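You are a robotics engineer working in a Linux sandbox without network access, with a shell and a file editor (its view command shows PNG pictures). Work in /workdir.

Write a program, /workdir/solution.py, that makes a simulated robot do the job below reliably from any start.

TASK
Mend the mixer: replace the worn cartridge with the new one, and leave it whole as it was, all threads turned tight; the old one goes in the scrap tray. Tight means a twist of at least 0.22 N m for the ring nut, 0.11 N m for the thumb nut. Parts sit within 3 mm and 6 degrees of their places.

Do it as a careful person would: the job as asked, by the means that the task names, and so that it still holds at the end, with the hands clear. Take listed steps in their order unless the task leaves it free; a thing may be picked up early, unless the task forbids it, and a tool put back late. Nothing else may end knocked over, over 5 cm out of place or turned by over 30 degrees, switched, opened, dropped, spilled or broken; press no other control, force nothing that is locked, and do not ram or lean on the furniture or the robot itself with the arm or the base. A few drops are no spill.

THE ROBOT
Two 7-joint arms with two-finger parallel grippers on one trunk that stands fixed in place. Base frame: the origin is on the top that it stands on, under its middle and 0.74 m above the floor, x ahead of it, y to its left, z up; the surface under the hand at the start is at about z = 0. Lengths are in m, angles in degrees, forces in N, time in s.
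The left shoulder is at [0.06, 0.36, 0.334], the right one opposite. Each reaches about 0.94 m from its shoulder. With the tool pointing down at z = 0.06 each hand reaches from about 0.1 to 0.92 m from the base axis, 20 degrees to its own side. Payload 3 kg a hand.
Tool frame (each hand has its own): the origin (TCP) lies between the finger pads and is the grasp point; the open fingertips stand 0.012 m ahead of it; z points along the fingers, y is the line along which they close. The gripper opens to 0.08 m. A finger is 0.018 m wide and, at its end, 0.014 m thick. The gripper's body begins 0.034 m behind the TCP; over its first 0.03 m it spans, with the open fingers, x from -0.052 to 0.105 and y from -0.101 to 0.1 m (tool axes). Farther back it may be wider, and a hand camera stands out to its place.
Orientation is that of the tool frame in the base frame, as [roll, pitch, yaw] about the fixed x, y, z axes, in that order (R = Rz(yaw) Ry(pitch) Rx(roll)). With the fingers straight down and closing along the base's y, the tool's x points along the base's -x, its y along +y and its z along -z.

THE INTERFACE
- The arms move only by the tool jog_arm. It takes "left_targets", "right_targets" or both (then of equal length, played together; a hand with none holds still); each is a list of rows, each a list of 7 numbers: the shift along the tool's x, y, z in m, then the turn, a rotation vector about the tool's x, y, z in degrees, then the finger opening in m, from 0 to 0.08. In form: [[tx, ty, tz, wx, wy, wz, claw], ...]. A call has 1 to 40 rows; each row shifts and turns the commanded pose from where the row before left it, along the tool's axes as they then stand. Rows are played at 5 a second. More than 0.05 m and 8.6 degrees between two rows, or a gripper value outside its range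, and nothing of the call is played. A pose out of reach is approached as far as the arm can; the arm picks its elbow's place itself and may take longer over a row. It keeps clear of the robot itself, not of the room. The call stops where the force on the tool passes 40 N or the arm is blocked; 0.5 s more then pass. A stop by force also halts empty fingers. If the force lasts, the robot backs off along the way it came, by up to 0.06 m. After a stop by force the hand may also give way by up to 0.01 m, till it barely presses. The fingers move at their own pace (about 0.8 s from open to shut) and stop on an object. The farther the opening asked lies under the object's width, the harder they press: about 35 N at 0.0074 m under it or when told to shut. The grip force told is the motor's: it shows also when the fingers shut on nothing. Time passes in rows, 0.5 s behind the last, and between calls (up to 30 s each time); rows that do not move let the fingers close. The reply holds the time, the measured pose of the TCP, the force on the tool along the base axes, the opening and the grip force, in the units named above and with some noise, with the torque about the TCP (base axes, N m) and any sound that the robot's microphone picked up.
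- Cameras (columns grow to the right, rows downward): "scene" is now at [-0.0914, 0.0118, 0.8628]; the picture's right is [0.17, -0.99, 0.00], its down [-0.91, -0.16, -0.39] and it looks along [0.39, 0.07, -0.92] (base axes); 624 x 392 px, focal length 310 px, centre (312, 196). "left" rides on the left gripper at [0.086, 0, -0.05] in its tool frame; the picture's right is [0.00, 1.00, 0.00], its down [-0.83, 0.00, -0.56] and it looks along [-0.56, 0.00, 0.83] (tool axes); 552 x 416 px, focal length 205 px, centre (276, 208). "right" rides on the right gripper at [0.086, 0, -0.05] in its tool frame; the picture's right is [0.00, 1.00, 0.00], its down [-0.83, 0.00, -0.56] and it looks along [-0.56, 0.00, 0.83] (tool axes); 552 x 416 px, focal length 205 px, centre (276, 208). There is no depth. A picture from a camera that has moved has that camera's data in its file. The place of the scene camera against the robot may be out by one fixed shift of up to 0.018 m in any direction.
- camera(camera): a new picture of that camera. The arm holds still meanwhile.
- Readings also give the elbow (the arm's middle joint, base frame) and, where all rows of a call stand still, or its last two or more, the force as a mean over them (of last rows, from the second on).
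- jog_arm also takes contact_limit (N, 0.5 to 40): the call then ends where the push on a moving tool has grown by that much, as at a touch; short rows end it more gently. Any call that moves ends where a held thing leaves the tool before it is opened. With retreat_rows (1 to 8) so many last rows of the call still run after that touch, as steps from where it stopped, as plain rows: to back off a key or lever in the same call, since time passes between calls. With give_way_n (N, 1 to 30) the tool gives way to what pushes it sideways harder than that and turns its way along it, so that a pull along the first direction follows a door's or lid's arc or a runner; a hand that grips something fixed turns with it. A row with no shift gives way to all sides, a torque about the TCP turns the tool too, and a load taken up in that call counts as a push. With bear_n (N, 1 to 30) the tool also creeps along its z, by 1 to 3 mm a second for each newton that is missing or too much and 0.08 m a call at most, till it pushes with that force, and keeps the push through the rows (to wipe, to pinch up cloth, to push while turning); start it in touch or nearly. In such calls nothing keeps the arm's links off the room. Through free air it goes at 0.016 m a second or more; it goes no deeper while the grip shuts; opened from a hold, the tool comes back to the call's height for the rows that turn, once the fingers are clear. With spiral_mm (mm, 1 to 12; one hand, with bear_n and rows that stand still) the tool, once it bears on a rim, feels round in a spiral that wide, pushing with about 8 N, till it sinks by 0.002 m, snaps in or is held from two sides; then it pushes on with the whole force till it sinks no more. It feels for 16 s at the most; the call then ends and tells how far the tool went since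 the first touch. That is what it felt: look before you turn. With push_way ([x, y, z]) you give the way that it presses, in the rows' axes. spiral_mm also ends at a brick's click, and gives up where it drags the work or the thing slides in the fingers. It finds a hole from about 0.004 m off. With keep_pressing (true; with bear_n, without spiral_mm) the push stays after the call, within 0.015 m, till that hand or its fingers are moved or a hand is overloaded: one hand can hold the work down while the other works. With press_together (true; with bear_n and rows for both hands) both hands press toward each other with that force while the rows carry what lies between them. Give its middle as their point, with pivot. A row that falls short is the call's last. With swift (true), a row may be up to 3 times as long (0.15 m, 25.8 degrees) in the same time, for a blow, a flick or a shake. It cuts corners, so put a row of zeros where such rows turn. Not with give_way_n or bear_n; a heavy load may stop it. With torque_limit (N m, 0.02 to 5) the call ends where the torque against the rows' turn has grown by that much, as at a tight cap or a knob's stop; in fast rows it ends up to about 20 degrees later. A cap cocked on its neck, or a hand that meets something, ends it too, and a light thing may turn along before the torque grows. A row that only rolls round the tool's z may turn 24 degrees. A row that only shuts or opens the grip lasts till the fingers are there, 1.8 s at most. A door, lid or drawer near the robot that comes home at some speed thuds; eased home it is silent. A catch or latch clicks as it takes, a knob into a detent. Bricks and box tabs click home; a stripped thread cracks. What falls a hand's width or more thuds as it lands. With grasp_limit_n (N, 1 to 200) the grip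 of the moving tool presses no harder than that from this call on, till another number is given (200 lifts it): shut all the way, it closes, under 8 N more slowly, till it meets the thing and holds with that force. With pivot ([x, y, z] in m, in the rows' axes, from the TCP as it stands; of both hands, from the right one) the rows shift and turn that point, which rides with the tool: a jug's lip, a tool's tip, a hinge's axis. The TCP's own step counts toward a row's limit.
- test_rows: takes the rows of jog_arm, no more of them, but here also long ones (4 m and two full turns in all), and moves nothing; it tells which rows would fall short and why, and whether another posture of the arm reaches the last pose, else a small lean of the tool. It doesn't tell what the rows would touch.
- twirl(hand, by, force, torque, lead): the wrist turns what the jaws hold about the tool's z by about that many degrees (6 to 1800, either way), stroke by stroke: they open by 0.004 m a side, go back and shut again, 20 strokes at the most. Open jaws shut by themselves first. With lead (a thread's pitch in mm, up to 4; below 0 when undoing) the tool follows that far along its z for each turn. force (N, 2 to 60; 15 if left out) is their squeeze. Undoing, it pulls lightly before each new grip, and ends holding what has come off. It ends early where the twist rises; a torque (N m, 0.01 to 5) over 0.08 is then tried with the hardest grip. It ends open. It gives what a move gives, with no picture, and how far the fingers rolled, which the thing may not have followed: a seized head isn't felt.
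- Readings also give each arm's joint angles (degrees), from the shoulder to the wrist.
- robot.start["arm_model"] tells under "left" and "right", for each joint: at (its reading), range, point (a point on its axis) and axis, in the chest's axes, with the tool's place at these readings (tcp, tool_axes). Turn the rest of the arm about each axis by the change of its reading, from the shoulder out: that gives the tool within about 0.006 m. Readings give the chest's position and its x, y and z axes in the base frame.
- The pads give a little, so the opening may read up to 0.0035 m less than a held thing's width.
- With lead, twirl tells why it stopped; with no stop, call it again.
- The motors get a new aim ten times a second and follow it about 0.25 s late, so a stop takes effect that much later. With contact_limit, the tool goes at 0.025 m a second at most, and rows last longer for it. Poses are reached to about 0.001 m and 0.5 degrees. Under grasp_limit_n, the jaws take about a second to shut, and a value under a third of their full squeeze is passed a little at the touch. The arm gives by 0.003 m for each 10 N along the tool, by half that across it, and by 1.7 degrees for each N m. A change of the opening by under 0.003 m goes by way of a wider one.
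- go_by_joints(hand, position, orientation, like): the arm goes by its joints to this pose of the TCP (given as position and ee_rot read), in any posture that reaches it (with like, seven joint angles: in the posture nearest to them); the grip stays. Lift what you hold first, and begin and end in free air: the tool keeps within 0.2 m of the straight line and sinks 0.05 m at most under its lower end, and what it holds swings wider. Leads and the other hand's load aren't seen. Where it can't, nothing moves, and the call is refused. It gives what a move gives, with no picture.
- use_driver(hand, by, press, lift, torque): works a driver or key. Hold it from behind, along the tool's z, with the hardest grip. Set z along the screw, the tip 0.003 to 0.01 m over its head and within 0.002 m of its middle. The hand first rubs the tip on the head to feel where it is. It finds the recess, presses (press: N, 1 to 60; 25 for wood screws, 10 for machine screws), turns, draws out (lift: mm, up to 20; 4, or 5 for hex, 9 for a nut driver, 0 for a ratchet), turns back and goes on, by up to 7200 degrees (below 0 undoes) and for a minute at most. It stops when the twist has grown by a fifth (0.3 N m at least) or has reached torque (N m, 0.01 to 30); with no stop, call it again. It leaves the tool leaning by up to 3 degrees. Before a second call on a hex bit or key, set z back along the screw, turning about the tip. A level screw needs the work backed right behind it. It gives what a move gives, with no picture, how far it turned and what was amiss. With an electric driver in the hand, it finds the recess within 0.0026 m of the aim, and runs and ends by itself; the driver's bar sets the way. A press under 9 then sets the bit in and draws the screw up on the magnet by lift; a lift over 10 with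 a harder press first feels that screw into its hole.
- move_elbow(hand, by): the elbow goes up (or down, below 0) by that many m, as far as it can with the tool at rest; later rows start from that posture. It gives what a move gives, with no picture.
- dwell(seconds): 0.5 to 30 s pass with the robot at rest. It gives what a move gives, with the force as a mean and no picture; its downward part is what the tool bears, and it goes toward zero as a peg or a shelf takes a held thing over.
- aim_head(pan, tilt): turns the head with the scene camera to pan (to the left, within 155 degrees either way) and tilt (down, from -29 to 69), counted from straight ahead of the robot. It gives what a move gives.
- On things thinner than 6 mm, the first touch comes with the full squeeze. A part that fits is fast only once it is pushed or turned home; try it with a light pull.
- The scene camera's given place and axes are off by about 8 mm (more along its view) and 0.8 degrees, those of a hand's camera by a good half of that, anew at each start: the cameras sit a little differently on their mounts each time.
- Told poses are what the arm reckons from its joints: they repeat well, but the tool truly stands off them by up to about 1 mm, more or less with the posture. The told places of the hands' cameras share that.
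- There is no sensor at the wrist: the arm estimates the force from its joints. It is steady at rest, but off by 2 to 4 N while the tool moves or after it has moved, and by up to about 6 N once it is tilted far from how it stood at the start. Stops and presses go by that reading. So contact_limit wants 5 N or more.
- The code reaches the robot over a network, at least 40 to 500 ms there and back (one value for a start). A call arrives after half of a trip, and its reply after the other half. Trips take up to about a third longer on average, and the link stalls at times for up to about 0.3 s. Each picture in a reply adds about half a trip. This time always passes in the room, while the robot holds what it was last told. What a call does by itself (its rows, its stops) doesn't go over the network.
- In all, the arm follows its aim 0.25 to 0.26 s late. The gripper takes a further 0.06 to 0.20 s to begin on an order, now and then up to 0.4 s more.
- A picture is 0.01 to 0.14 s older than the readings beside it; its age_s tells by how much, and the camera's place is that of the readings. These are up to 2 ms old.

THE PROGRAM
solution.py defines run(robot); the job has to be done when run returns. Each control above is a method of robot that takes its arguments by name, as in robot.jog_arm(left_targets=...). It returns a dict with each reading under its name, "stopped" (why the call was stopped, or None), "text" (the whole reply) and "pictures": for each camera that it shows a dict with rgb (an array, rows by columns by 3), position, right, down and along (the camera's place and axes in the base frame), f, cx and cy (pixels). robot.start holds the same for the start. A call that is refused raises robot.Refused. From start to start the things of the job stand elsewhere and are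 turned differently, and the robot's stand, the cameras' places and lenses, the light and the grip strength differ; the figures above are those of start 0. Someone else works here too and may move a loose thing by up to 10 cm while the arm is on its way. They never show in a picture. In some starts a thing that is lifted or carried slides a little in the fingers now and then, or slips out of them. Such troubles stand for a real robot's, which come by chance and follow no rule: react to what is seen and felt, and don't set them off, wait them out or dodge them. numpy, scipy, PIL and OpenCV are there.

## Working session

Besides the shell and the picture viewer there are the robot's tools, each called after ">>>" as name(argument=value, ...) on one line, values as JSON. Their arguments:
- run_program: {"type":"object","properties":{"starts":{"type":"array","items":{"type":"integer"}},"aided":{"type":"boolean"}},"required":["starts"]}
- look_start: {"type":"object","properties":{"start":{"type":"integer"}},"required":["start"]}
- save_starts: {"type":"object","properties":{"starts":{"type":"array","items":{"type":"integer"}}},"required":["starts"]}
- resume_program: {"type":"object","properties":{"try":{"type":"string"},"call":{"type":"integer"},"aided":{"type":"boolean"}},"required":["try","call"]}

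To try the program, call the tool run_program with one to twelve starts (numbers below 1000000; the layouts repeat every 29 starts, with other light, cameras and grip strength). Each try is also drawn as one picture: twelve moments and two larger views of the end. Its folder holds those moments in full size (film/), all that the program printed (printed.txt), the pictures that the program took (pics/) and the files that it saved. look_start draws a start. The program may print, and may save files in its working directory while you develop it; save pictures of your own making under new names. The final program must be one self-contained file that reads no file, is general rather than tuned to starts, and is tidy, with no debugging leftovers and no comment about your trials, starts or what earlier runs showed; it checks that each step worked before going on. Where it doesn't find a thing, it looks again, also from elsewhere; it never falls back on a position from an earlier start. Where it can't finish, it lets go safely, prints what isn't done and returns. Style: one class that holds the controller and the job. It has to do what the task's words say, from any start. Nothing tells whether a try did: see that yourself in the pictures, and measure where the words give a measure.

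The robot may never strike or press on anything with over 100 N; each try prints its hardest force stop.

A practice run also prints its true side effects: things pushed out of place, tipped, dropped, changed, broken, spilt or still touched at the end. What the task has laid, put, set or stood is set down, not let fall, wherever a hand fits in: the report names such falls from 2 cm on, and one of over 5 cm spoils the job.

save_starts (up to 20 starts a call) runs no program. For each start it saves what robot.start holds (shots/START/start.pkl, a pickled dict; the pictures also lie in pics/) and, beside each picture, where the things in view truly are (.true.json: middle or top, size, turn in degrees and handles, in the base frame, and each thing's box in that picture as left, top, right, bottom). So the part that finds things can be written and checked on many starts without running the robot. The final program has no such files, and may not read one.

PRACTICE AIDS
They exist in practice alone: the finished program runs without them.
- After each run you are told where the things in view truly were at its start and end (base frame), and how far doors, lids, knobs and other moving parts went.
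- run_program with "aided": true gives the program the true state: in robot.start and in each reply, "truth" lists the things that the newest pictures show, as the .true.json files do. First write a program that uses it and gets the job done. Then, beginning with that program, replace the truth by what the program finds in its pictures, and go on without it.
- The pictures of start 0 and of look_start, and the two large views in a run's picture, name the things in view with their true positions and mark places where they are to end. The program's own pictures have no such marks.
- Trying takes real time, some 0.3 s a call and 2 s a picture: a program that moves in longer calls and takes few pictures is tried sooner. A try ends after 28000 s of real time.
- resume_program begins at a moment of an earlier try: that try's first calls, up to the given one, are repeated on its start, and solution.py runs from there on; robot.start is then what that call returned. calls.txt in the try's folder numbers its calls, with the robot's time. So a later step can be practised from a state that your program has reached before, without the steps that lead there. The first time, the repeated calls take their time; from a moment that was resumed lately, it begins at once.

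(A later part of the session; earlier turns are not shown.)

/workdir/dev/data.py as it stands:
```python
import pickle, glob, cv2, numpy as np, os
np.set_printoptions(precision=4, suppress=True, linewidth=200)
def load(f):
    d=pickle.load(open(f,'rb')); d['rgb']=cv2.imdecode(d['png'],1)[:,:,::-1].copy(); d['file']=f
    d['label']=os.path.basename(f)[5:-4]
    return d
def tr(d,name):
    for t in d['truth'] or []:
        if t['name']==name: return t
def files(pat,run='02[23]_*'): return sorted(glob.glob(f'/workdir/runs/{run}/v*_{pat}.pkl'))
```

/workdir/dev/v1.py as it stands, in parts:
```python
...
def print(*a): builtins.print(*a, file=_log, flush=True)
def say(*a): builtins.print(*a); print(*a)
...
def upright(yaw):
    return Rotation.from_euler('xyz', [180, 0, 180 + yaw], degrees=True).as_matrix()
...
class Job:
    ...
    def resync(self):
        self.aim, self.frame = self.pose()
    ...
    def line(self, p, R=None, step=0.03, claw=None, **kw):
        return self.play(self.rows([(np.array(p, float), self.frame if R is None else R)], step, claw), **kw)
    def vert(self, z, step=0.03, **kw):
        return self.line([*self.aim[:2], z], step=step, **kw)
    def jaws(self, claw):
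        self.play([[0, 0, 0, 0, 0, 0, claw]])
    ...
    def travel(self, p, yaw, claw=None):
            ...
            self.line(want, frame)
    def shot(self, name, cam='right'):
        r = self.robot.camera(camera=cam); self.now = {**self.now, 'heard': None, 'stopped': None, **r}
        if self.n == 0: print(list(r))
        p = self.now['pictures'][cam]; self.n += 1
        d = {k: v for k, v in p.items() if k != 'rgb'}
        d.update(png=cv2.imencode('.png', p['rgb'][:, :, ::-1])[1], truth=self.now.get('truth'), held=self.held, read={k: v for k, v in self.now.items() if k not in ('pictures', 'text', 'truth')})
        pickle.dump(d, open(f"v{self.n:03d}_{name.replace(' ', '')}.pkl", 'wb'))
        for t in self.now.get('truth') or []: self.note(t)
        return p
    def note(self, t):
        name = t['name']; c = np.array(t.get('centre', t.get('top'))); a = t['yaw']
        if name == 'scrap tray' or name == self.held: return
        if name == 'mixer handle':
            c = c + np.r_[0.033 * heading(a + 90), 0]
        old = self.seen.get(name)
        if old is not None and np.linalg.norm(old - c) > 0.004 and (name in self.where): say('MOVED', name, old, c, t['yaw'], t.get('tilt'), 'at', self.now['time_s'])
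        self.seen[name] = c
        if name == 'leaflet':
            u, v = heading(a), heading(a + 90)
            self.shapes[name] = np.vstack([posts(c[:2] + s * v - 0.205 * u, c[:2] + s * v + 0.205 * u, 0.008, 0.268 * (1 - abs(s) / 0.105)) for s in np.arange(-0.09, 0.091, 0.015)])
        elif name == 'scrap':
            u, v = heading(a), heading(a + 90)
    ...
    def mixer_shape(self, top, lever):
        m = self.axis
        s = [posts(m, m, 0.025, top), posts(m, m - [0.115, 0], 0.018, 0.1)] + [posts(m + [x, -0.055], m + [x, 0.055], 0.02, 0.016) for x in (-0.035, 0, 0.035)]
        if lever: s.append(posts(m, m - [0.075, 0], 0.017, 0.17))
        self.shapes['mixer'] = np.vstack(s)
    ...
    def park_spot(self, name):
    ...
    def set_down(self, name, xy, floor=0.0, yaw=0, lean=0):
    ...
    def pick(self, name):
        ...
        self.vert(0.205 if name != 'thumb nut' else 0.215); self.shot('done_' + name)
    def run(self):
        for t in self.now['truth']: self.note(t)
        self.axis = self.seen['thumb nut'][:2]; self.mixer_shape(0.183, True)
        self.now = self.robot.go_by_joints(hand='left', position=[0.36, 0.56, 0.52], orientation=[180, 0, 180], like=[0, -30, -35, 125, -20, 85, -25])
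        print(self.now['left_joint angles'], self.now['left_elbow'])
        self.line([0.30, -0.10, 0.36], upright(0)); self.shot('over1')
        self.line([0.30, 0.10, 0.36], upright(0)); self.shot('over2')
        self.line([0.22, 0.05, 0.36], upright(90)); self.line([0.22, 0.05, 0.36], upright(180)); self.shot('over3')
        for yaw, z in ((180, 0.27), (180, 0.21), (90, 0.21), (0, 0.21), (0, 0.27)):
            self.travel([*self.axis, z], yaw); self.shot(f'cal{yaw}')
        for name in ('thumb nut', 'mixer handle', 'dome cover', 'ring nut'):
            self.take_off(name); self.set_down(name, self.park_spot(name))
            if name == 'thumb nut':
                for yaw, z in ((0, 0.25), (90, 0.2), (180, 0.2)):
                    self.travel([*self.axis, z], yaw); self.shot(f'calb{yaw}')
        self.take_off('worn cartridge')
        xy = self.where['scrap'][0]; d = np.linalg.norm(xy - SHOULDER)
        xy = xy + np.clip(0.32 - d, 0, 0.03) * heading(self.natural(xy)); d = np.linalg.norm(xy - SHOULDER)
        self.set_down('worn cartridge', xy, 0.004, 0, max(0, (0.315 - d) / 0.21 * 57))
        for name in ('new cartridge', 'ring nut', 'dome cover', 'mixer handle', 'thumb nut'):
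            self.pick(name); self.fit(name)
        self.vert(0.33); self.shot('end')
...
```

>>> run_program(starts=[14,15,16,17,18,19,21,22,23,24,26,27], aided=true)

```text
start 14: the program ran to its end; ended at 656 s after 231 calls; force stops 0; side effects: none; picture: runs/024_start14/film.png
truly, at the start (base frame, m): new cartridge middle [0.362, 0.006, 0.04], turned 154.0 degrees; dome cover middle [0.322, 0.13, 0.123], turned -90.0 degrees; mixer handle middle [0.289, 0.13, 0.156], turned -90.0 degrees; thumb nut middle [0.322, 0.13, 0.174], turned -90.0 degrees; scrap top [0.414, -0.147, 0.004], turned -95.0 degrees; scrap tray middle [0.414, -0.147, 0.014], turned -95.0 degrees; leaflet middle [0.565, 0.237, 0.133], turned -94.0 degrees
truly, at the end (base frame, m): new cartridge middle [0.322, 0.13, 0.133], turned -175.0 degrees; dome cover middle [0.322, 0.13, 0.123], turned -100.0 degrees; mixer handle middle [0.289, 0.13, 0.156], turned -90.0 degrees; thumb nut middle [0.322, 0.13, 0.174], turned 91.0 degrees; worn cartridge middle [0.415, -0.147, 0.044], turned -90.0 degrees; scrap top [0.414, -0.147, 0.004], turned -95.0 degrees; leaflet middle [0.565, 0.237, 0.133], turned -94.0 degrees; scrap tray middle [0.414, -0.147, 0.014], turned -95.0 degrees
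SLIDE ring nut 386.4 1 [] [0.5 0.3 5.7] 0 0 [0.3223, 0.1297, 0.1448] 0.0505

start 15: the program ran to its end; ended at 665 s after 229 calls; force stops 0; side effects: none; picture: runs/024_start15/film.png
truly, at the start (base frame, m): new cartridge middle [0.131, 0.122, 0.04], turned 62.0 degrees; dome cover middle [0.372, 0.23, 0.123], turned -90.0 degrees; mixer handle middle [0.339, 0.23, 0.156], turned -90.0 degrees; thumb nut middle [0.372, 0.23, 0.174], turned -90.0 degrees; scrap top [0.475, -0.042, 0.004], turned -83.0 degrees; scrap tray middle [0.475, -0.042, 0.014], turned -83.0 degrees; leaflet middle [0.603, 0.359, 0.133], turned -86.0 degrees
truly, at the end (base frame, m): dome cover middle [0.372, 0.23, 0.123], turned -91.0 degrees; mixer handle middle [0.339, 0.23, 0.156], turned -91.0 degrees; thumb nut middle [0.372, 0.23, 0.174], turned 89.0 degrees; worn cartridge middle [0.476, -0.042, 0.044], turned -90.0 degrees; scrap top [0.475, -0.042, 0.004], turned -83.0 degrees; leaflet middle [0.603, 0.359, 0.133], turned -86.0 degrees; scrap tray middle [0.475, -0.042, 0.014], turned -83.0 degrees
SLIDE ring nut 392.8 1 [] [ 0.  -0.3  4.9] 0 0 [0.3726, 0.2299, 0.1448] 0.0497

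start 16: the program ran to its end; ended at 717 s after 230 calls; force stops 0; side effects: none; picture: runs/024_start16/film.png
truly, at the start (base frame, m): new cartridge middle [0.17, 0.009, 0.04], turned -126.0 degrees; dome cover middle [0.322, 0.13, 0.123], turned -90.0 degrees; mixer handle middle [0.289, 0.13, 0.156], turned -90.0 degrees; thumb nut middle [0.322, 0.13, 0.174], turned -90.0 degrees; scrap top [0.379, -0.012, 0.004], turned 89.0 degrees; leaflet middle [0.599, 0.026, 0.133], turned -96.0 degrees
truly, at the end (base frame, m): dome cover middle [0.322, 0.13, 0.123], turned -95.0 degrees; mixer handle middle [0.289, 0.13, 0.156], turned -90.0 degrees; thumb nut middle [0.322, 0.13, 0.174], turned 94.0 degrees; worn cartridge middle [0.38, -0.012, 0.044], turned -90.0 degrees; scrap top [0.379, -0.012, 0.004], turned 89.0 degrees; scrap tray middle [0.379, -0.012, 0.014], turned 89.0 degrees; leaflet middle [0.599, 0.026, 0.133], turned -96.0 degrees
SLIDE new cartridge 400.8 5 ['bear_n', 'spiral_mm'] [ 0.8  0.2 -0.5] 4 2 [0.3234, 0.1287, 0.15] 0.0073
SLIDE ring nut 432.6 1 [] [ 0.8 -0.2  4.4] 0 0 [0.3225, 0.1299, 0.1444] 0.0504
SLIDE dome cover 554.8 25 [] [ 0.4 -0.   0.3] -5 0 [0.3232, 0.1312, 0.2206] 0.0464

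start 17: the program ran to its end; ended at 720 s after 230 calls; force stops 0; side effects: none; picture: runs/024_start17/film.png
truly, at the start (base frame, m): new cartridge middle [0.222, -0.006, 0.04], turned 119.0 degrees; dome cover middle [0.372, 0.18, 0.123], turned -90.0 degrees; mixer handle middle [0.339, 0.18, 0.156], turned -90.0 degrees; thumb nut middle [0.372, 0.18, 0.174], turned -90.0 degrees; scrap top [0.427, -0.19, 0.004], turned -113.0 degrees; leaflet middle [0.621, 0.31, 0.133], turned -77.0 degrees; scrap tray middle [0.427, -0.19, 0.014], turned -113.0 degrees
truly, at the end (base frame, m): new cartridge middle [0.372, 0.18, 0.133], turned 119.0 degrees; dome cover middle [0.372, 0.18, 0.123], turned -90.0 degrees; mixer handle middle [0.339, 0.18, 0.156], turned -91.0 degrees; thumb nut middle [0.372, 0.18, 0.174], turned 92.0 degrees; worn cartridge middle [0.425, -0.19, 0.044], turned -90.0 degrees; scrap top [0.427, -0.19, 0.004], turned -113.0 degrees; leaflet middle [0.621, 0.31, 0.133], turned -77.0 degrees
SLIDE ring nut 444.7 1 [] [-0.2 -0.1  5.5] 0 0 [0.3723, 0.1796, 0.1449] 0.0498

start 18: the program ran to its end; ended at 729 s after 230 calls; force stops 0; side effects: none; picture: runs/024_start18/film.png
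truly, at the start (base frame, m): new cartridge middle [0.238, 0.106, 0.04], turned -157.0 degrees; dome cover middle [0.372, 0.18, 0.123], turned -90.0 degrees; mixer handle middle [0.339, 0.18, 0.156], turned -90.0 degrees; thumb nut middle [0.372, 0.18, 0.174], turned -90.0 degrees; scrap top [0.231, -0.063, 0.004], turned 55.0 degrees; leaflet middle [0.581, 0.267, 0.133], turned -89.0 degrees
truly, at the end (base frame, m): new cartridge middle [0.372, 0.18, 0.133], turned 163.0 degrees; dome cover middle [0.372, 0.18, 0.123], turned -90.0 degrees; mixer handle middle [0.339, 0.18, 0.156], turned -90.0 degrees; thumb nut middle [0.372, 0.18, 0.174], turned 90.0 degrees; worn cartridge middle [0.231, -0.064, 0.044], turned -90.0 degrees; scrap top [0.231, -0.063, 0.004], turned 55.0 degrees; leaflet middle [0.581, 0.267, 0.133], turned -89.0 degrees; scrap tray middle [0.231, -0.063, 0.014], turned 55.0 degrees
SLIDE ring nut 419.3 1 [] [0.  0.1 5.7] 0 0 [0.3714, 0.1792, 0.1448] 0.0496
SLIDE ring nut 547.4 15 ['torque_limit'] [-0.   0.1  0.1] 21 0 [0.372, 0.1801, 0.1422] 0.0386

start 19: the program ran to its end; ended at 699 s after 235 calls; force stops 0; side effects: none; picture: runs/024_start19/film.png
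truly, at the start (base frame, m): new cartridge middle [0.249, 0.033, 0.04], turned -144.0 degrees; dome cover middle [0.272, 0.18, 0.123], turned -90.0 degrees; mixer handle middle [0.239, 0.18, 0.156], turned -90.0 degrees; thumb nut middle [0.272, 0.18, 0.174], turned -90.0 degrees; scrap top [0.208, -0.109, 0.004], turned -120.0 degrees; leaflet middle [0.472, 0.297, 0.133], turned -95.0 degrees
truly, at the end (base frame, m): dome cover middle [0.272, 0.18, 0.123], turned -90.0 degrees; mixer handle middle [0.239, 0.18, 0.156], turned -90.0 degrees; thumb nut middle [0.272, 0.18, 0.174], turned 102.0 degrees; worn cartridge middle [0.223, -0.084, 0.044], turned -90.0 degrees; scrap top [0.208, -0.109, 0.004], turned -120.0 degrees; leaflet middle [0.472, 0.297, 0.133], turned -95.0 degrees; scrap tray middle [0.208, -0.109, 0.014], turned -120.0 degrees
SLIDE thumb nut 134.6 40 [] [-1.1  1.  -0.4] 12 0 [0.4155, -0.0167, 0.0602] 0.0237
SLIDE ring nut 319.3 40 [] [ 0.5  0.4 -0.2] -6 0 [0.3798, -0.0207, 0.0726] 0.0397
MOVED ring nut [ 0.4   -0.06   0.012] [0.471 0.008 0.012] 85.0 0 at 374.9
SLIDE ring nut 404.8 1 [] [ 0.1 -0.   5. ] 0 0 [0.2722, 0.1801, 0.1445] 0.0502
SLIDE ring nut 528.6 15 ['torque_limit'] [-0.3  0.2  0.4] 22 0 [0.2718, 0.1803, 0.1428] 0.0387

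start 21: the program ran to its end; ended at 665 s after 234 calls; force stops 0; side effects: none; picture: runs/024_start21/film.png
truly, at the start (base frame, m): new cartridge middle [0.355, 0.004, 0.04], turned -77.0 degrees; dome cover middle [0.372, 0.13, 0.123], turned -90.0 degrees; mixer handle middle [0.339, 0.13, 0.156], turned -90.0 degrees; thumb nut middle [0.372, 0.13, 0.174], turned -90.0 degrees; scrap top [0.244, -0.15, 0.004], turned -77.0 degrees; leaflet middle [0.572, 0.165, 0.133], turned -85.0 degrees
truly, at the end (base frame, m): new cartridge middle [0.372, 0.13, 0.133], turned -137.0 degrees; dome cover middle [0.372, 0.13, 0.123], turned -91.0 degrees; mixer handle middle [0.339, 0.13, 0.156], turned -90.0 degrees; thumb nut middle [0.372, 0.13, 0.174], turned 97.0 degrees; worn cartridge middle [0.263, -0.13, 0.044], turned -90.0 degrees; scrap top [0.244, -0.15, 0.004], turned -77.0 degrees; leaflet middle [0.572, 0.165, 0.133], turned -85.0 degrees; scrap tray middle [0.244, -0.15, 0.014], turned -77.0 degrees
SLIDE thumb nut 135.2 40 [] [0.1 1.5 0.1] 7 0 [0.4956, -0.1452, 0.0599] 0.024
SLIDE dome cover 204.4 1 [] [ 0.6  1.9 -0. ] 0 0 [0.4388, -0.2005, 0.0353] 0.0677
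SLIDE ring nut 405.5 1 [] [-0.3  0.2  4.2] 0 0 [0.3727, 0.13, 0.1448] 0.0499

start 22: the program ran to its end; ended at 714 s after 229 calls; force stops 0; side effects: none; picture: runs/024_start22/film.png
truly, at the start (base frame, m): new cartridge middle [0.241, -0.083, 0.04], turned -13.0 degrees; dome cover middle [0.372, 0.08, 0.123], turned -90.0 degrees; mixer handle middle [0.339, 0.08, 0.156], turned -90.0 degrees; thumb nut middle [0.372, 0.08, 0.174], turned -90.0 degrees; scrap top [0.43, -0.105, 0.004], turned -14.0 degrees; leaflet middle [0.647, 0.063, 0.133], turned -84.0 degrees; scrap tray middle [0.43, -0.105, 0.014], turned -14.0 degrees
truly, at the end (base frame, m): dome cover middle [0.372, 0.08, 0.123], turned -90.0 degrees; mixer handle middle [0.339, 0.08, 0.156], turned -91.0 degrees; thumb nut middle [0.372, 0.08, 0.174], turned 90.0 degrees; worn cartridge middle [0.429, -0.106, 0.044], turned -90.0 degrees; scrap top [0.43, -0.105, 0.004], turned -14.0 degrees; leaflet middle [0.647, 0.063, 0.133], turned -84.0 degrees; scrap tray middle [0.43, -0.105, 0.014], turned -14.0 degrees
SLIDE ring nut 328.8 40 [] [ 0.6 -2.1 -0.6] 0 0 [0.5096, -0.2498, 0.0737] 0.0398
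SLIDE ring nut 417.3 1 [] [ 0.  -0.1  4. ] 0 0 [0.372, 0.0802, 0.1444] 0.0498
SLIDE ring nut 539.9 15 ['torque_limit'] [-0.1  0.  -0. ] 4 0 [0.3712, 0.0803, 0.1377] 0.0392

start 23: the program ran to its end; ended at 221 s after 82 calls; force stops 0; side effects: none; picture: runs/024_start23/film.png
truly, at the start (base frame, m): new cartridge middle [0.194, 0.011, 0.04], turned -60.0 degrees; dome cover middle [0.372, 0.18, 0.123], turned -90.0 degrees; mixer handle middle [0.339, 0.18, 0.156], turned -90.0 degrees; thumb nut middle [0.372, 0.18, 0.174], turned -90.0 degrees; scrap top [0.414, -0.09, 0.004], turned -89.0 degrees; scrap tray middle [0.414, -0.09, 0.014], turned -89.0 degrees; leaflet middle [0.589, 0.333, 0.133], turned -81.0 degrees
truly, at the end (base frame, m): new cartridge middle [0.194, 0.011, 0.04], turned -60.0 degrees; ring nut middle [0.372, 0.18, 0.12], turned -90.0 degrees; dome cover middle [0.156, 0.172, 0.018], turned 55.0 degrees; mixer handle middle [0.407, -0.32, 0.013], turned -90.0 degrees; thumb nut middle [0.522, -0.239, 0.009], turned 102.0 degrees; worn cartridge middle [0.372, 0.18, 0.133], turned -90.0 degrees; scrap top [0.414, -0.09, 0.004], turned -89.0 degrees; scrap tray middle [0.414, -0.09, 0.014], turned -89.0 degrees
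SLIDE thumb nut 139.2 40 [] [ 0.4 -0.2  0.6] 10 1 [0.5049, -0.1937, 0.0593] 0.0239
SLIDE dome cover 213.9 17 [] [ 2.8  9.5 41.1] 145 168 [0.1599, 0.1605, 0.081] 0.0
TROUBLE stopped in row 17 (right hand): the held thing left the tool; the commanded pose is now the measured one dome cover 213.9 [0.1599, 0.1605, 0.081]
[{'name': 'dome cover', 'centre': [0.156, 0.172, 0.018], 'size': [0.048, 0.048, 0.036], 'yaw': 55.0, 'tilt': 180, 'foot_top_z': [0.0, 0.036]}]

start 24: the program ran to its end; ended at 653 s after 229 calls; force stops 0; side effects: none; picture: runs/024_start24/film.png
truly, at the start (base frame, m): new cartridge middle [0.306, 0.14, 0.04], turned -77.0 degrees; dome cover middle [0.322, 0.03, 0.123], turned -90.0 degrees; mixer handle middle [0.289, 0.03, 0.156], turned -90.0 degrees; thumb nut middle [0.322, 0.03, 0.174], turned -90.0 degrees; scrap top [0.326, -0.185, 0.004], turned -49.0 degrees; leaflet middle [0.584, 0.023, 0.133], turned -92.0 degrees
truly, at the end (base frame, m): dome cover middle [0.322, 0.03, 0.123], turned -91.0 degrees; mixer handle middle [0.289, 0.03, 0.156], turned -90.0 degrees; thumb nut middle [0.322, 0.03, 0.174], turned 90.0 degrees; worn cartridge middle [0.327, -0.184, 0.044], turned -90.0 degrees; scrap top [0.326, -0.185, 0.004], turned -49.0 degrees; leaflet middle [0.584, 0.023, 0.133], turned -92.0 degrees; scrap tray middle [0.326, -0.185, 0.014], turned -49.0 degrees
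SLIDE ring nut 396.5 1 [] [ 0.  -0.1  5.6] 0 0 [0.3221, 0.0305, 0.1452] 0.0498

start 26: the program ran to its end; ended at 691 s after 234 calls; force stops 0; side effects: none; picture: runs/024_start26/film.png
truly, at the start (base frame, m): new cartridge middle [0.421, -0.126, 0.04], turned 168.0 degrees; dome cover middle [0.372, 0.08, 0.123], turned -90.0 degrees; mixer handle middle [0.339, 0.08, 0.156], turned -90.0 degrees; thumb nut middle [0.372, 0.08, 0.174], turned -90.0 degrees; scrap top [0.406, -0.296, 0.004], turned -67.0 degrees; leaflet middle [0.63, -0.003, 0.133], turned -94.0 degrees; scrap tray middle [0.406, -0.296, 0.014], turned -67.0 degrees
truly, at the end (base frame, m): new cartridge middle [0.372, 0.08, 0.133], turned 167.0 degrees; dome cover middle [0.372, 0.08, 0.123], turned -102.0 degrees; mixer handle middle [0.339, 0.08, 0.156], turned -90.0 degrees; thumb nut middle [0.372, 0.08, 0.174], turned 101.0 degrees; worn cartridge middle [0.405, -0.296, 0.044], turned -90.0 degrees; scrap top [0.406, -0.296, 0.004], turned -67.0 degrees; leaflet middle [0.63, -0.003, 0.133], turned -94.0 degrees
SLIDE thumb nut 133.7 40 [] [ 0.5 -0.3  0.6] 8 1 [0.3258, -0.0622, 0.0635] 0.024
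SLIDE dome cover 194.8 17 [] [0.4 0.4 1.4] -8 0 [0.1602, 0.1397, 0.0801] 0.0462
SLIDE ring nut 408.5 1 [] [0.  0.1 5.2] 0 0 [0.3718, 0.0799, 0.1451] 0.0496
SLIDE dome cover 524.9 17 [] [ 0.1 -0.2  4.5] -2 0 [0.3727, 0.0787, 0.2201] 0.046
SLIDE dome cover 549.3 5 ['bear_n', 'spiral_mm'] [-4.2  0.4  7.9] 0 0 [0.368, 0.08, 0.1535] 0.0072

start 27: the program ran to its end; ended at 688 s after 229 calls; force stops 0; side effects: none; picture: runs/024_start27/film.png
truly, at the start (base frame, m): new cartridge middle [0.335, 0.052, 0.04], turned 101.0 degrees; dome cover middle [0.372, 0.18, 0.123], turned -90.0 degrees; mixer handle middle [0.339, 0.18, 0.156], turned -90.0 degrees; thumb nut middle [0.372, 0.18, 0.174], turned -90.0 degrees; scrap top [0.382, -0.144, 0.004], turned -109.0 degrees; leaflet middle [0.657, 0.291, 0.133], turned -86.0 degrees; scrap tray middle [0.382, -0.144, 0.014], turned -109.0 degrees
truly, at the end (base frame, m): dome cover middle [0.372, 0.18, 0.123], turned -90.0 degrees; mixer handle middle [0.339, 0.18, 0.156], turned -90.0 degrees; thumb nut middle [0.372, 0.18, 0.174], turned 92.0 degrees; worn cartridge middle [0.383, -0.143, 0.044], turned -90.0 degrees; scrap top [0.382, -0.144, 0.004], turned -109.0 degrees; leaflet middle [0.657, 0.291, 0.133], turned -86.0 degrees
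SLIDE ring nut 415.6 1 [] [0.1 0.2 4.4] 0 0 [0.3727, 0.1799, 0.1447] 0.05
SLIDE ring nut 514.0 15 ['torque_limit'] [-0.1 -0.1  1.1] 20 0 [0.3723, 0.1797, 0.1404] 0.0388
```

```bash
cd /workdir && grep -h "twirl\|proof" runs/024_start18/log.txt runs/024_start19/log.txt runs/024_start27/log.txt | grep -v "twirl -" | cut -c1-250; python3 - <<'E'
s=open('dev/v1.py').read()
i=s.index("    def run(self):")
s=s[:i]+'''    def shot(self, name, cam='right'):
        for t in self.now.get('truth') or []: self.note(t)
    def run(self):
        for t in self.now['truth']: self.note(t)
        self.axis = self.seen['thumb nut'][:2]; self.mixer_shape(0.183, True)
        self.now = self.robot.go_by_joints(hand='left', position=[0.36, 0.56, 0.52], orientation=[180, 0, 180], like=[0, -30, -35, 125, -20, 85, -25])
        self.line([0.30, 0.0, 0.36], upright(0)); self.shot('over1')
        self.line([0.22, 0.05, 0.36], upright(90)); self.shot('over3')
        name = 'new cartridge'
        for k in range(5):
            self.pick(name); say('lift', k, self.now['time_s'])
            spot = self.park_spot(name)
            self.travel([*self.axis, 0.26], 0); self.travel([*spot, 0.12], 0); self.travel([*self.axis, 0.26], 0)
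            self.set_down(name, spot)
def run(robot):
    j = Job(robot)
    try: j.run()
    except Trouble as e:
        say('TROUBLE', e, j.held, j.now['time_s'], j.now['right_position']); held = j.held; j.now = robot.dwell(seconds=2); j.resync(); j.held = None; j.jaws(0.07)
        j.vert(max(j.aim[2], 0.25)); say([t for t in j.now['truth'] if t['name'] == held])
'''
s=s.replace("say('lift', k, self.now['time_s'])","print('lift', k, self.now['time_s'])")
open('dev/p1.py','w').write(s)
E
cp dev/p1.py solution.py
```

```text
[twirl 970.0 6] t=486.9 p=[0.3715, 0.1806, 0.1421] e=[0. 0. 0.] F=[-0.3, -0.1, 1.4] gap=0.0604 gf=0.2 TRUE rel=[  0.5  -0.6 -22.1] tilt=0 yaw=-160.0 [84.8, 29.8, -26.2, 110.4, 18.5, 43.7, 118.9]  
[twirl 330.0 6] t=541.4 p=[0.3717, 0.1802, 0.1421] e=[0. 0. 0.] F=[-0.1, 0.6, 1.2] gap=0.0606 gf=0.1 TRUE rel=[  0.3  -0.2 -23.1] tilt=0 yaw=74.0 [54.0, 27.1, 6.3, 110.7, -4.3, 42.5, 37.0]  
proof 22.499974440259432
[twirl 970.0 6] t=696.9 p=[0.372, 0.18, 0.1794] e=[0. 0. 0.] F=[-1.0, 0.3, 1.5] gap=0.0384 gf=0.0 TRUE rel=[ 0.   0.  -5.4] tilt=0 yaw=-158.0 [86.5, 26.4, -28.7, 109.7, 17.5, 48.3, 118.6]  
[twirl 111.0 3] t=721.1 p=[0.3715, 0.1799, 0.1792] e=[0. 0. 0.] F=[-0.6, -0.8, 0.5] gap=0.039 gf=0.2 TRUE rel=[ 0.5  0.1 -5.2] tilt=0 yaw=90.0 [61.9, 23.4, -2.0, 110.1, 1.4, 46.8, 15.2]  the twist at the wrist rose to the torque asked for
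proof 0.6000000000000085
[twirl 780.0 5] t=465.7 p=[0.2722, 0.1799, 0.1427] e=[0. 0. 0.] F=[1.3, 1.2, 0.2] gap=0.0595 gf=0.0 TRUE rel=[ -0.2   0.1 -21.7] tilt=0 yaw=-45.0 [-49.2, -46.6, 113.1, 117.2, 54.2, 55.1, 94.5]  
[twirl 520.0 5] t=523.4 p=[0.271, 0.1799, 0.1423] e=[0. 0. 0.] F=[0.2, -0.5, 0.7] gap=0.0582 gf=0.1 TRUE rel=[  1.    0.1 -22.3] tilt=0 yaw=-14.0 [-73.8, -26.1, 142.2, 120.7, 23.7, 40.0, -86.6]  
proof 22.497074475233447
[twirl 920.0 6] t=669.5 p=[0.272, 0.18, 0.18] e=[0. 0. 0.] F=[0.4, -2.8, 1.0] gap=0.0378 gf=0.0 TRUE rel=[ 0.  0. -6.] tilt=0 yaw=-96.0 [45.5, 18.3, 23.7, 120.2, -10.8, 43.4, 96.7]  
[twirl 135.0 3] t=693.7 p=[0.272, 0.1798, 0.1793] e=[0. 0. 0.] F=[1.8, -1.6, -0.1] gap=0.0381 gf=0.1 TRUE rel=[ 0.   0.2 -5.3] tilt=0 yaw=102.0 [37.7, 19.8, 31.7, 120.0, -15.0, 44.0, 28.0]  the twist at the wrist rose to the torque asked for
proof 0.9000000000000199
[twirl 970.0 6] t=481.5 p=[0.3722, 0.18, 0.1408] e=[0. 0. 0.] F=[0.3, 0.2, 1.2] gap=0.0605 gf=0.0 TRUE rel=[ -0.2   0.  -20.8] tilt=0 yaw=-161.0 [82.5, 29.5, -24.0, 110.3, 18.0, 43.8, 118.8]  
[twirl 135.0 3] t=507.6 p=[0.3725, 0.1797, 0.1403] e=[0. 0. 0.] F=[0.4, 0.4, 0.2] gap=0.0598 gf=0.1 TRUE rel=[ -0.5   0.3 -21.3] tilt=0 yaw=74.0 [60.8, 27.3, -1.1, 110.5, 1.8, 42.6, 34.8]  the twist at the wrist rose to the torque asked for
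proof 22.501733962329737
[twirl 970.0 6] t=656.5 p=[0.3721, 0.1801, 0.1802] e=[0. 0. 0.] F=[1.0, 0.0, 1.1] gap=0.0382 gf=0.0 TRUE rel=[-0.1 -0.1 -6.2] tilt=0 yaw=-157.0 [87.6, 26.5, -30.0, 109.8, 18.6, 48.3, 118.7]  
[twirl 111.0 3] t=680.8 p=[0.3726, 0.1798, 0.1795] e=[0. 0. 0.] F=[1.2, 0.2, 0.3] gap=0.0379 gf=0.2 TRUE rel=[-0.6  0.2 -5.5] tilt=0 yaw=92.0 [62.2, 23.3, -2.5, 110.3, 2.1, 46.3, 12.3]  the twist at the wrist rose to the torque asked for
proof 0.6999999999999815
```

>>> run_program(starts=[5,23,26,16,19,21,22,25,3,14,15,17], aided=true)

```text
start 5: the program ran to its end; ended at 25 s after 13 calls; force stops 0; side effects: none; picture: runs/025_start5/film.png
truly, at the start (base frame, m): new cartridge middle [0.337, 0.073, 0.04], turned 30.0 degrees; dome cover middle [0.372, 0.18, 0.123], turned -90.0 degrees; mixer handle middle [0.339, 0.18, 0.156], turned -90.0 degrees; thumb nut middle [0.372, 0.18, 0.174], turned -90.0 degrees; scrap top [0.247, -0.104, 0.004], turned -68.0 degrees; leaflet middle [0.6, 0.193, 0.133], turned -92.0 degrees
truly, at the end (base frame, m): new cartridge middle [0.332, 0.015, 0.013], turned 14.0 degrees; dome cover middle [0.372, 0.18, 0.123], turned -90.0 degrees; mixer handle middle [0.339, 0.18, 0.156], turned -90.0 degrees; thumb nut middle [0.372, 0.18, 0.174], turned -90.0 degrees; scrap top [0.247, -0.105, 0.004], turned -67.0 degrees; leaflet middle [0.6, 0.193, 0.133], turned -92.0 degrees; scrap tray middle [0.247, -0.105, 0.014], turned -67.0 degrees
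SLIDE new cartridge 20.2 18 [] [ 82.5 -51.7 145.6] 8 90 [0.3499, 0.109, 0.1763] 0.0
TROUBLE stopped in row 9 (right hand): the held thing left the tool; the commanded pose is now the measured one new cartridge 20.2 [0.3499, 0.109, 0.1763]
[{'name': 'new cartridge', 'centre': [0.332, 0.015, 0.013], 'size': [0.025, 0.025, 0.079], 'yaw': 14.0, 'tilt': 90, 'foot_top_z': [-0.001, 0.026]}]

start 23: the program ran to its end; ended at 130 s after 54 calls; force stops 0; side effects: none; picture: runs/025_start23/film.png
truly, at the start (base frame, m): new cartridge middle [0.194, 0.011, 0.04], turned -60.0 degrees; dome cover middle [0.372, 0.18, 0.123], turned -90.0 degrees; mixer handle middle [0.339, 0.18, 0.156], turned -90.0 degrees; thumb nut middle [0.372, 0.18, 0.174], turned -90.0 degrees; scrap top [0.414, -0.09, 0.004], turned -89.0 degrees; scrap tray middle [0.414, -0.09, 0.014], turned -89.0 degrees; leaflet middle [0.589, 0.333, 0.133], turned -81.0 degrees
truly, at the end (base frame, m): new cartridge middle [0.347, 0.072, 0.013], turned -66.0 degrees; dome cover middle [0.372, 0.18, 0.123], turned -90.0 degrees; mixer handle middle [0.339, 0.18, 0.156], turned -90.0 degrees; thumb nut middle [0.372, 0.18, 0.174], turned -90.0 degrees; scrap top [0.414, -0.09, 0.004], turned -89.0 degrees; scrap tray middle [0.414, -0.09, 0.014], turned -89.0 degrees
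SLIDE new cartridge 123.6 17 [] [-75.5  48.8  93.8] -23 90 [0.2725, 0.0223, 0.1236] 0.0
TROUBLE stopped in row 17 (right hand): the held thing left the tool; the commanded pose is now the measured one new cartridge 123.6 [0.2725, 0.0223, 0.1236]
[{'name': 'new cartridge', 'centre': [0.347, 0.072, 0.013], 'size': [0.025, 0.025, 0.079], 'yaw': -66.0, 'tilt': 90, 'foot_top_z': [-0.003, 0.028]}]

start 26: the program ran to its end; ended at 157 s after 70 calls; force stops 0; side effects: none; picture: runs/025_start26/film.png
truly, at the start (base frame, m): new cartridge middle [0.421, -0.126, 0.04], turned 168.0 degrees; dome cover middle [0.372, 0.08, 0.123], turned -90.0 degrees; mixer handle middle [0.339, 0.08, 0.156], turned -90.0 degrees; thumb nut middle [0.372, 0.08, 0.174], turned -90.0 degrees; scrap top [0.406, -0.296, 0.004], turned -67.0 degrees; leaflet middle [0.63, -0.003, 0.133], turned -94.0 degrees; scrap tray middle [0.406, -0.296, 0.014], turned -67.0 degrees
truly, at the end (base frame, m): new cartridge middle [0.44, -0.081, 0.04], turned 166.0 degrees; dome cover middle [0.372, 0.08, 0.123], turned -90.0 degrees; mixer handle middle [0.339, 0.08, 0.156], turned -90.0 degrees; thumb nut middle [0.372, 0.08, 0.174], turned -90.0 degrees; scrap top [0.406, -0.296, 0.004], turned -67.0 degrees; leaflet middle [0.63, -0.003, 0.133], turned -94.0 degrees; scrap tray middle [0.406, -0.296, 0.014], turned -67.0 degrees

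start 16: the program ran to its end; ended at 105 s after 40 calls; force stops 0; side effects: none; picture: runs/025_start16/film.png
truly, at the start (base frame, m): new cartridge middle [0.17, 0.009, 0.04], turned -126.0 degrees; dome cover middle [0.322, 0.13, 0.123], turned -90.0 degrees; mixer handle middle [0.289, 0.13, 0.156], turned -90.0 degrees; thumb nut middle [0.322, 0.13, 0.174], turned -90.0 degrees; scrap top [0.379, -0.012, 0.004], turned 89.0 degrees; leaflet middle [0.599, 0.026, 0.133], turned -96.0 degrees
truly, at the end (base frame, m): new cartridge middle [0.437, -0.32, 0.04], turned -166.0 degrees; dome cover middle [0.322, 0.13, 0.123], turned -90.0 degrees; mixer handle middle [0.289, 0.13, 0.156], turned -90.0 degrees; thumb nut middle [0.322, 0.13, 0.174], turned -90.0 degrees; scrap top [0.379, -0.012, 0.004], turned 89.0 degrees; scrap tray middle [0.379, -0.012, 0.014], turned 89.0 degrees; leaflet middle [0.599, 0.026, 0.133], turned -96.0 degrees
SLIDE new cartridge 99.0 26 [] [-1.8 -1.5 -0.3] 0 0 [0.4384, -0.3186, 0.0962] 0.0
TROUBLE stopped in row 1 (right hand): the held thing left the tool; the commanded pose is now the measured one new cartridge 99.0 [0.4384, -0.3186, 0.0962]
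[{'name': 'new cartridge', 'centre': [0.437, -0.32, 0.04], 'size': [0.025, 0.025, 0.079], 'yaw': -166.0, 'tilt': 0, 'foot_top_z': [0.0, 0.079]}]

start 19: the program ran to its end; ended at 96 s after 41 calls; force stops 0; side effects: none; picture: runs/025_start19/film.png
truly, at the start (base frame, m): new cartridge middle [0.249, 0.033, 0.04], turned -144.0 degrees; dome cover middle [0.272, 0.18, 0.123], turned -90.0 degrees; mixer handle middle [0.239, 0.18, 0.156], turned -90.0 degrees; thumb nut middle [0.272, 0.18, 0.174], turned -90.0 degrees; scrap top [0.208, -0.109, 0.004], turned -120.0 degrees; leaflet middle [0.472, 0.297, 0.133], turned -95.0 degrees
truly, at the end (base frame, m): new cartridge middle [0.498, -0.057, 0.013], turned -85.0 degrees; dome cover middle [0.272, 0.18, 0.123], turned -90.0 degrees; mixer handle middle [0.239, 0.18, 0.156], turned -90.0 degrees; thumb nut middle [0.272, 0.18, 0.174], turned -90.0 degrees; scrap top [0.208, -0.109, 0.004], turned -120.0 degrees; scrap tray middle [0.208, -0.109, 0.014], turned -120.0 degrees; leaflet middle [0.472, 0.297, 0.133], turned -95.0 degrees
SLIDE new cartridge 89.9 20 [] [-37.5  22.8  89.9] 85 90 [0.4606, -0.0799, 0.1199] 0.0
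TROUBLE stopped in row 1 (right hand): the held thing left the tool; the commanded pose is now the measured one new cartridge 90.6 [0.4605, -0.0798, 0.1201]
[{'name': 'new cartridge', 'centre': [0.498, -0.057, 0.013], 'size': [0.025, 0.025, 0.079], 'yaw': -85.0, 'tilt': 90, 'foot_top_z': [-0.004, 0.029]}]

start 21: the program ran to its end; ended at 89 s after 41 calls; force stops 0; side effects: none; picture: runs/025_start21/film.png
truly, at the start (base frame, m): new cartridge middle [0.355, 0.004, 0.04], turned -77.0 degrees; dome cover middle [0.372, 0.13, 0.123], turned -90.0 degrees; mixer handle middle [0.339, 0.13, 0.156], turned -90.0 degrees; thumb nut middle [0.372, 0.13, 0.174], turned -90.0 degrees; scrap top [0.244, -0.15, 0.004], turned -77.0 degrees; leaflet middle [0.572, 0.165, 0.133], turned -85.0 degrees
truly, at the end (base frame, m): new cartridge middle [0.379, -0.002, 0.04], turned -129.0 degrees; dome cover middle [0.372, 0.13, 0.123], turned -90.0 degrees; mixer handle middle [0.339, 0.13, 0.156], turned -90.0 degrees; thumb nut middle [0.372, 0.13, 0.174], turned -90.0 degrees; scrap top [0.244, -0.15, 0.004], turned -77.0 degrees; scrap tray middle [0.244, -0.15, 0.014], turned -77.0 degrees; leaflet middle [0.572, 0.165, 0.133], turned -85.0 degrees
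SLIDE new cartridge 83.6 14 [] [ 0.9 38.5 62.6] 7 0 [0.3803, -0.0403, 0.1203] 0.0
TROUBLE stopped in row 14 (right hand): the held thing left the tool; the commanded pose is now the measured one new cartridge 83.6 [0.3803, -0.0403, 0.1203]
[{'name': 'new cartridge', 'centre': [0.379, -0.002, 0.04], 'size': [0.025, 0.025, 0.079], 'yaw': -129.0, 'tilt': 0, 'foot_top_z': [0.0, 0.079]}]

start 22: the program ran to its end; ended at 170 s after 70 calls; force stops 0; side effects: none; picture: runs/025_start22/film.png
truly, at the start (base frame, m): new cartridge middle [0.241, -0.083, 0.04], turned -13.0 degrees; dome cover middle [0.372, 0.08, 0.123], turned -90.0 degrees; mixer handle middle [0.339, 0.08, 0.156], turned -90.0 degrees; thumb nut middle [0.372, 0.08, 0.174], turned -90.0 degrees; scrap top [0.43, -0.105, 0.004], turned -14.0 degrees; leaflet middle [0.647, 0.063, 0.133], turned -84.0 degrees; scrap tray middle [0.43, -0.105, 0.014], turned -14.0 degrees
truly, at the end (base frame, m): new cartridge middle [0.16, 0.14, 0.04], turned -15.0 degrees; dome cover middle [0.372, 0.08, 0.123], turned -90.0 degrees; mixer handle middle [0.339, 0.08, 0.156], turned -90.0 degrees; thumb nut middle [0.372, 0.08, 0.174], turned -90.0 degrees; scrap top [0.43, -0.105, 0.004], turned -14.0 degrees; scrap tray middle [0.43, -0.105, 0.014], turned -14.0 degrees

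start 25: the program ran to its end; ended at 156 s after 57 calls; force stops 0; side effects: none; picture: runs/025_start25/film.png
truly, at the start (base frame, m): new cartridge middle [0.355, 0.268, 0.04], turned -151.0 degrees; dome cover middle [0.272, 0.23, 0.123], turned -90.0 degrees; mixer handle middle [0.239, 0.23, 0.156], turned -90.0 degrees; thumb nut middle [0.272, 0.23, 0.174], turned -90.0 degrees; scrap top [0.242, 0.018, 0.004], turned -119.0 degrees; leaflet middle [0.529, 0.222, 0.133], turned -98.0 degrees
truly, at the end (base frame, m): new cartridge middle [0.35, -0.174, 0.013], turned 151.0 degrees; dome cover middle [0.272, 0.23, 0.123], turned -90.0 degrees; mixer handle middle [0.239, 0.23, 0.156], turned -90.0 degrees; thumb nut middle [0.272, 0.23, 0.174], turned -90.0 degrees; scrap top [0.242, 0.018, 0.004], turned -119.0 degrees; scrap tray middle [0.242, 0.018, 0.014], turned -119.0 degrees; leaflet middle [0.529, 0.222, 0.133], turned -98.0 degrees
SLIDE new cartridge 148.4 22 [] [ 30.4 -37.8  89.3] -71 88 [0.38, -0.1389, 0.1204] 0.0
SLIDE new cartridge 149.5 21 [] [-1.1  1.7  1. ] -6 90 [0.3799, -0.1386, 0.1204] 0.0
TROUBLE stopped in row 1 (right hand): the held thing left the tool; the commanded pose is now the measured one new cartridge 149.5 [0.3799, -0.1386, 0.1204]
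[{'name': 'new cartridge', 'centre': [0.35, -0.174, 0.013], 'size': [0.025, 0.025, 0.079], 'yaw': 151.0, 'tilt': 90, 'foot_top_z': [-0.003, 0.028]}]

start 3: the program ran to its end; ended at 173 s after 69 calls; force stops 0; side effects: none; picture: runs/025_start3/film.png
truly, at the start (base frame, m): new cartridge middle [0.423, 0.04, 0.04], turned -84.0 degrees; dome cover middle [0.322, 0.18, 0.123], turned -90.0 degrees; mixer handle middle [0.289, 0.18, 0.156], turned -90.0 degrees; thumb nut middle [0.322, 0.18, 0.174], turned -90.0 degrees; scrap top [0.345, -0.16, 0.004], turned -65.0 degrees; leaflet middle [0.553, 0.307, 0.133], turned -102.0 degrees
truly, at the end (base frame, m): new cartridge middle [0.239, 0.0, 0.04], turned -110.0 degrees; dome cover middle [0.322, 0.18, 0.123], turned -90.0 degrees; mixer handle middle [0.289, 0.18, 0.156], turned -90.0 degrees; thumb nut middle [0.322, 0.18, 0.174], turned -90.0 degrees; scrap top [0.345, -0.16, 0.004], turned -65.0 degrees; scrap tray middle [0.345, -0.16, 0.014], turned -65.0 degrees; leaflet middle [0.553, 0.307, 0.133], turned -102.0 degrees

start 14: the program ran to its end; ended at 148 s after 68 calls; force stops 0; side effects: none; picture: runs/025_start14/film.png
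truly, at the start (base frame, m): new cartridge middle [0.362, 0.006, 0.04], turned 154.0 degrees; dome cover middle [0.322, 0.13, 0.123], turned -90.0 degrees; mixer handle middle [0.289, 0.13, 0.156], turned -90.0 degrees; thumb nut middle [0.322, 0.13, 0.174], turned -90.0 degrees; scrap top [0.414, -0.147, 0.004], turned -95.0 degrees; scrap tray middle [0.414, -0.147, 0.014], turned -95.0 degrees; leaflet middle [0.565, 0.237, 0.133], turned -94.0 degrees
truly, at the end (base frame, m): new cartridge middle [0.28, -0.04, 0.04], turned -174.0 degrees; dome cover middle [0.322, 0.13, 0.123], turned -90.0 degrees; mixer handle middle [0.289, 0.13, 0.156], turned -90.0 degrees; thumb nut middle [0.322, 0.13, 0.174], turned -90.0 degrees; scrap top [0.414, -0.147, 0.004], turned -95.0 degrees; scrap tray middle [0.414, -0.147, 0.014], turned -95.0 degrees; leaflet middle [0.565, 0.237, 0.133], turned -94.0 degrees

start 15: the program ran to its end; ended at 151 s after 71 calls; force stops 0; side effects: none; picture: runs/025_start15/film.png
truly, at the start (base frame, m): new cartridge middle [0.131, 0.122, 0.04], turned 62.0 degrees; dome cover middle [0.372, 0.23, 0.123], turned -90.0 degrees; mixer handle middle [0.339, 0.23, 0.156], turned -90.0 degrees; thumb nut middle [0.372, 0.23, 0.174], turned -90.0 degrees; scrap top [0.475, -0.042, 0.004], turned -83.0 degrees; scrap tray middle [0.475, -0.042, 0.014], turned -83.0 degrees; leaflet middle [0.603, 0.359, 0.133], turned -86.0 degrees
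truly, at the end (base frame, m): new cartridge middle [0.339, 0.059, 0.04], turned 63.0 degrees; dome cover middle [0.372, 0.23, 0.123], turned -90.0 degrees; mixer handle middle [0.339, 0.23, 0.156], turned -90.0 degrees; thumb nut middle [0.372, 0.23, 0.174], turned -90.0 degrees; scrap top [0.475, -0.042, 0.004], turned -83.0 degrees; scrap tray middle [0.475, -0.042, 0.014], turned -83.0 degrees; leaflet middle [0.603, 0.359, 0.133], turned -86.0 degrees

start 17: the program ran to its end; ended at 166 s after 70 calls; force stops 0; side effects: none; picture: runs/025_start17/film.png
truly, at the start (base frame, m): new cartridge middle [0.222, -0.006, 0.04], turned 119.0 degrees; dome cover middle [0.372, 0.18, 0.123], turned -90.0 degrees; mixer handle middle [0.339, 0.18, 0.156], turned -90.0 degrees; thumb nut middle [0.372, 0.18, 0.174], turned -90.0 degrees; scrap top [0.427, -0.19, 0.004], turned -113.0 degrees; leaflet middle [0.621, 0.31, 0.133], turned -77.0 degrees; scrap tray middle [0.427, -0.19, 0.014], turned -113.0 degrees
truly, at the end (base frame, m): new cartridge middle [0.48, 0.059, 0.04], turned 118.0 degrees; dome cover middle [0.372, 0.18, 0.123], turned -90.0 degrees; mixer handle middle [0.339, 0.18, 0.156], turned -90.0 degrees; thumb nut middle [0.372, 0.18, 0.174], turned -90.0 degrees; scrap top [0.427, -0.19, 0.004], turned -113.0 degrees; scrap tray middle [0.427, -0.19, 0.014], turned -113.0 degrees; leaflet middle [0.621, 0.31, 0.133], turned -77.0 degrees
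```

```bash
cd /workdir && cat >> dev/data.py <<'E'
def sheet(imgs,cols,out='/workdir/pics/m1.png',scale=1,labels=None):
    h=max(i.shape[0] for i in imgs); w=max(i.shape[1] for i in imgs)
    rows=(len(imgs)+cols-1)//cols; S=np.zeros((rows*h,cols*w,3),np.uint8)
    for k,i in enumerate(imgs):
        if i.ndim==2: i=np.dstack([i]*3)
        S[k//cols*h:k//cols*h+i.shape[0],k%cols*w:k%cols*w+i.shape[1]]=i
    if scale!=1: S=cv2.resize(S,None,fx=scale,fy=scale,interpolation=cv2.INTER_CUBIC if scale>1 else cv2.INTER_AREA)
    if labels:
        for k,l in enumerate(labels): cv2.putText(S,str(l),(int(k%cols*w*scale)+2,int(k//cols*h*scale)+11),0,0.4,(255,255,0),1)
    cv2.imwrite(out,S[:,:,::-1])
def proj(d,P):
    q=np.asarray(P,float)-d['position']; z=q@d['along']
    return np.stack([d['cx']+d['f']*(q@d['right'])/z,d['cy']+d['f']*(q@d['down'])/z],-1)
def crop(d,P,w,h=None):
    h=h or w; u,v=proj(d,P)
    return cv2.getRectSubPix(d['rgb'],(w,h),(float(round(u)),float(round(v))))[::-1,::-1].copy()
E
python3 - <<'E'
import sys; sys.path.insert(0,'dev')
from data import *
fs=files('*','023_start28')
sel=[f for f in fs if any(k in f for k in ('over1','over2','over3','cal180','cal0','far_'))]
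sheet([load(f)['rgb'][::-1,::-1] for f in sel],3,labels=[os.path.basename(f) for f in sel],scale=0.9)
E
```

```text
(no output)
```

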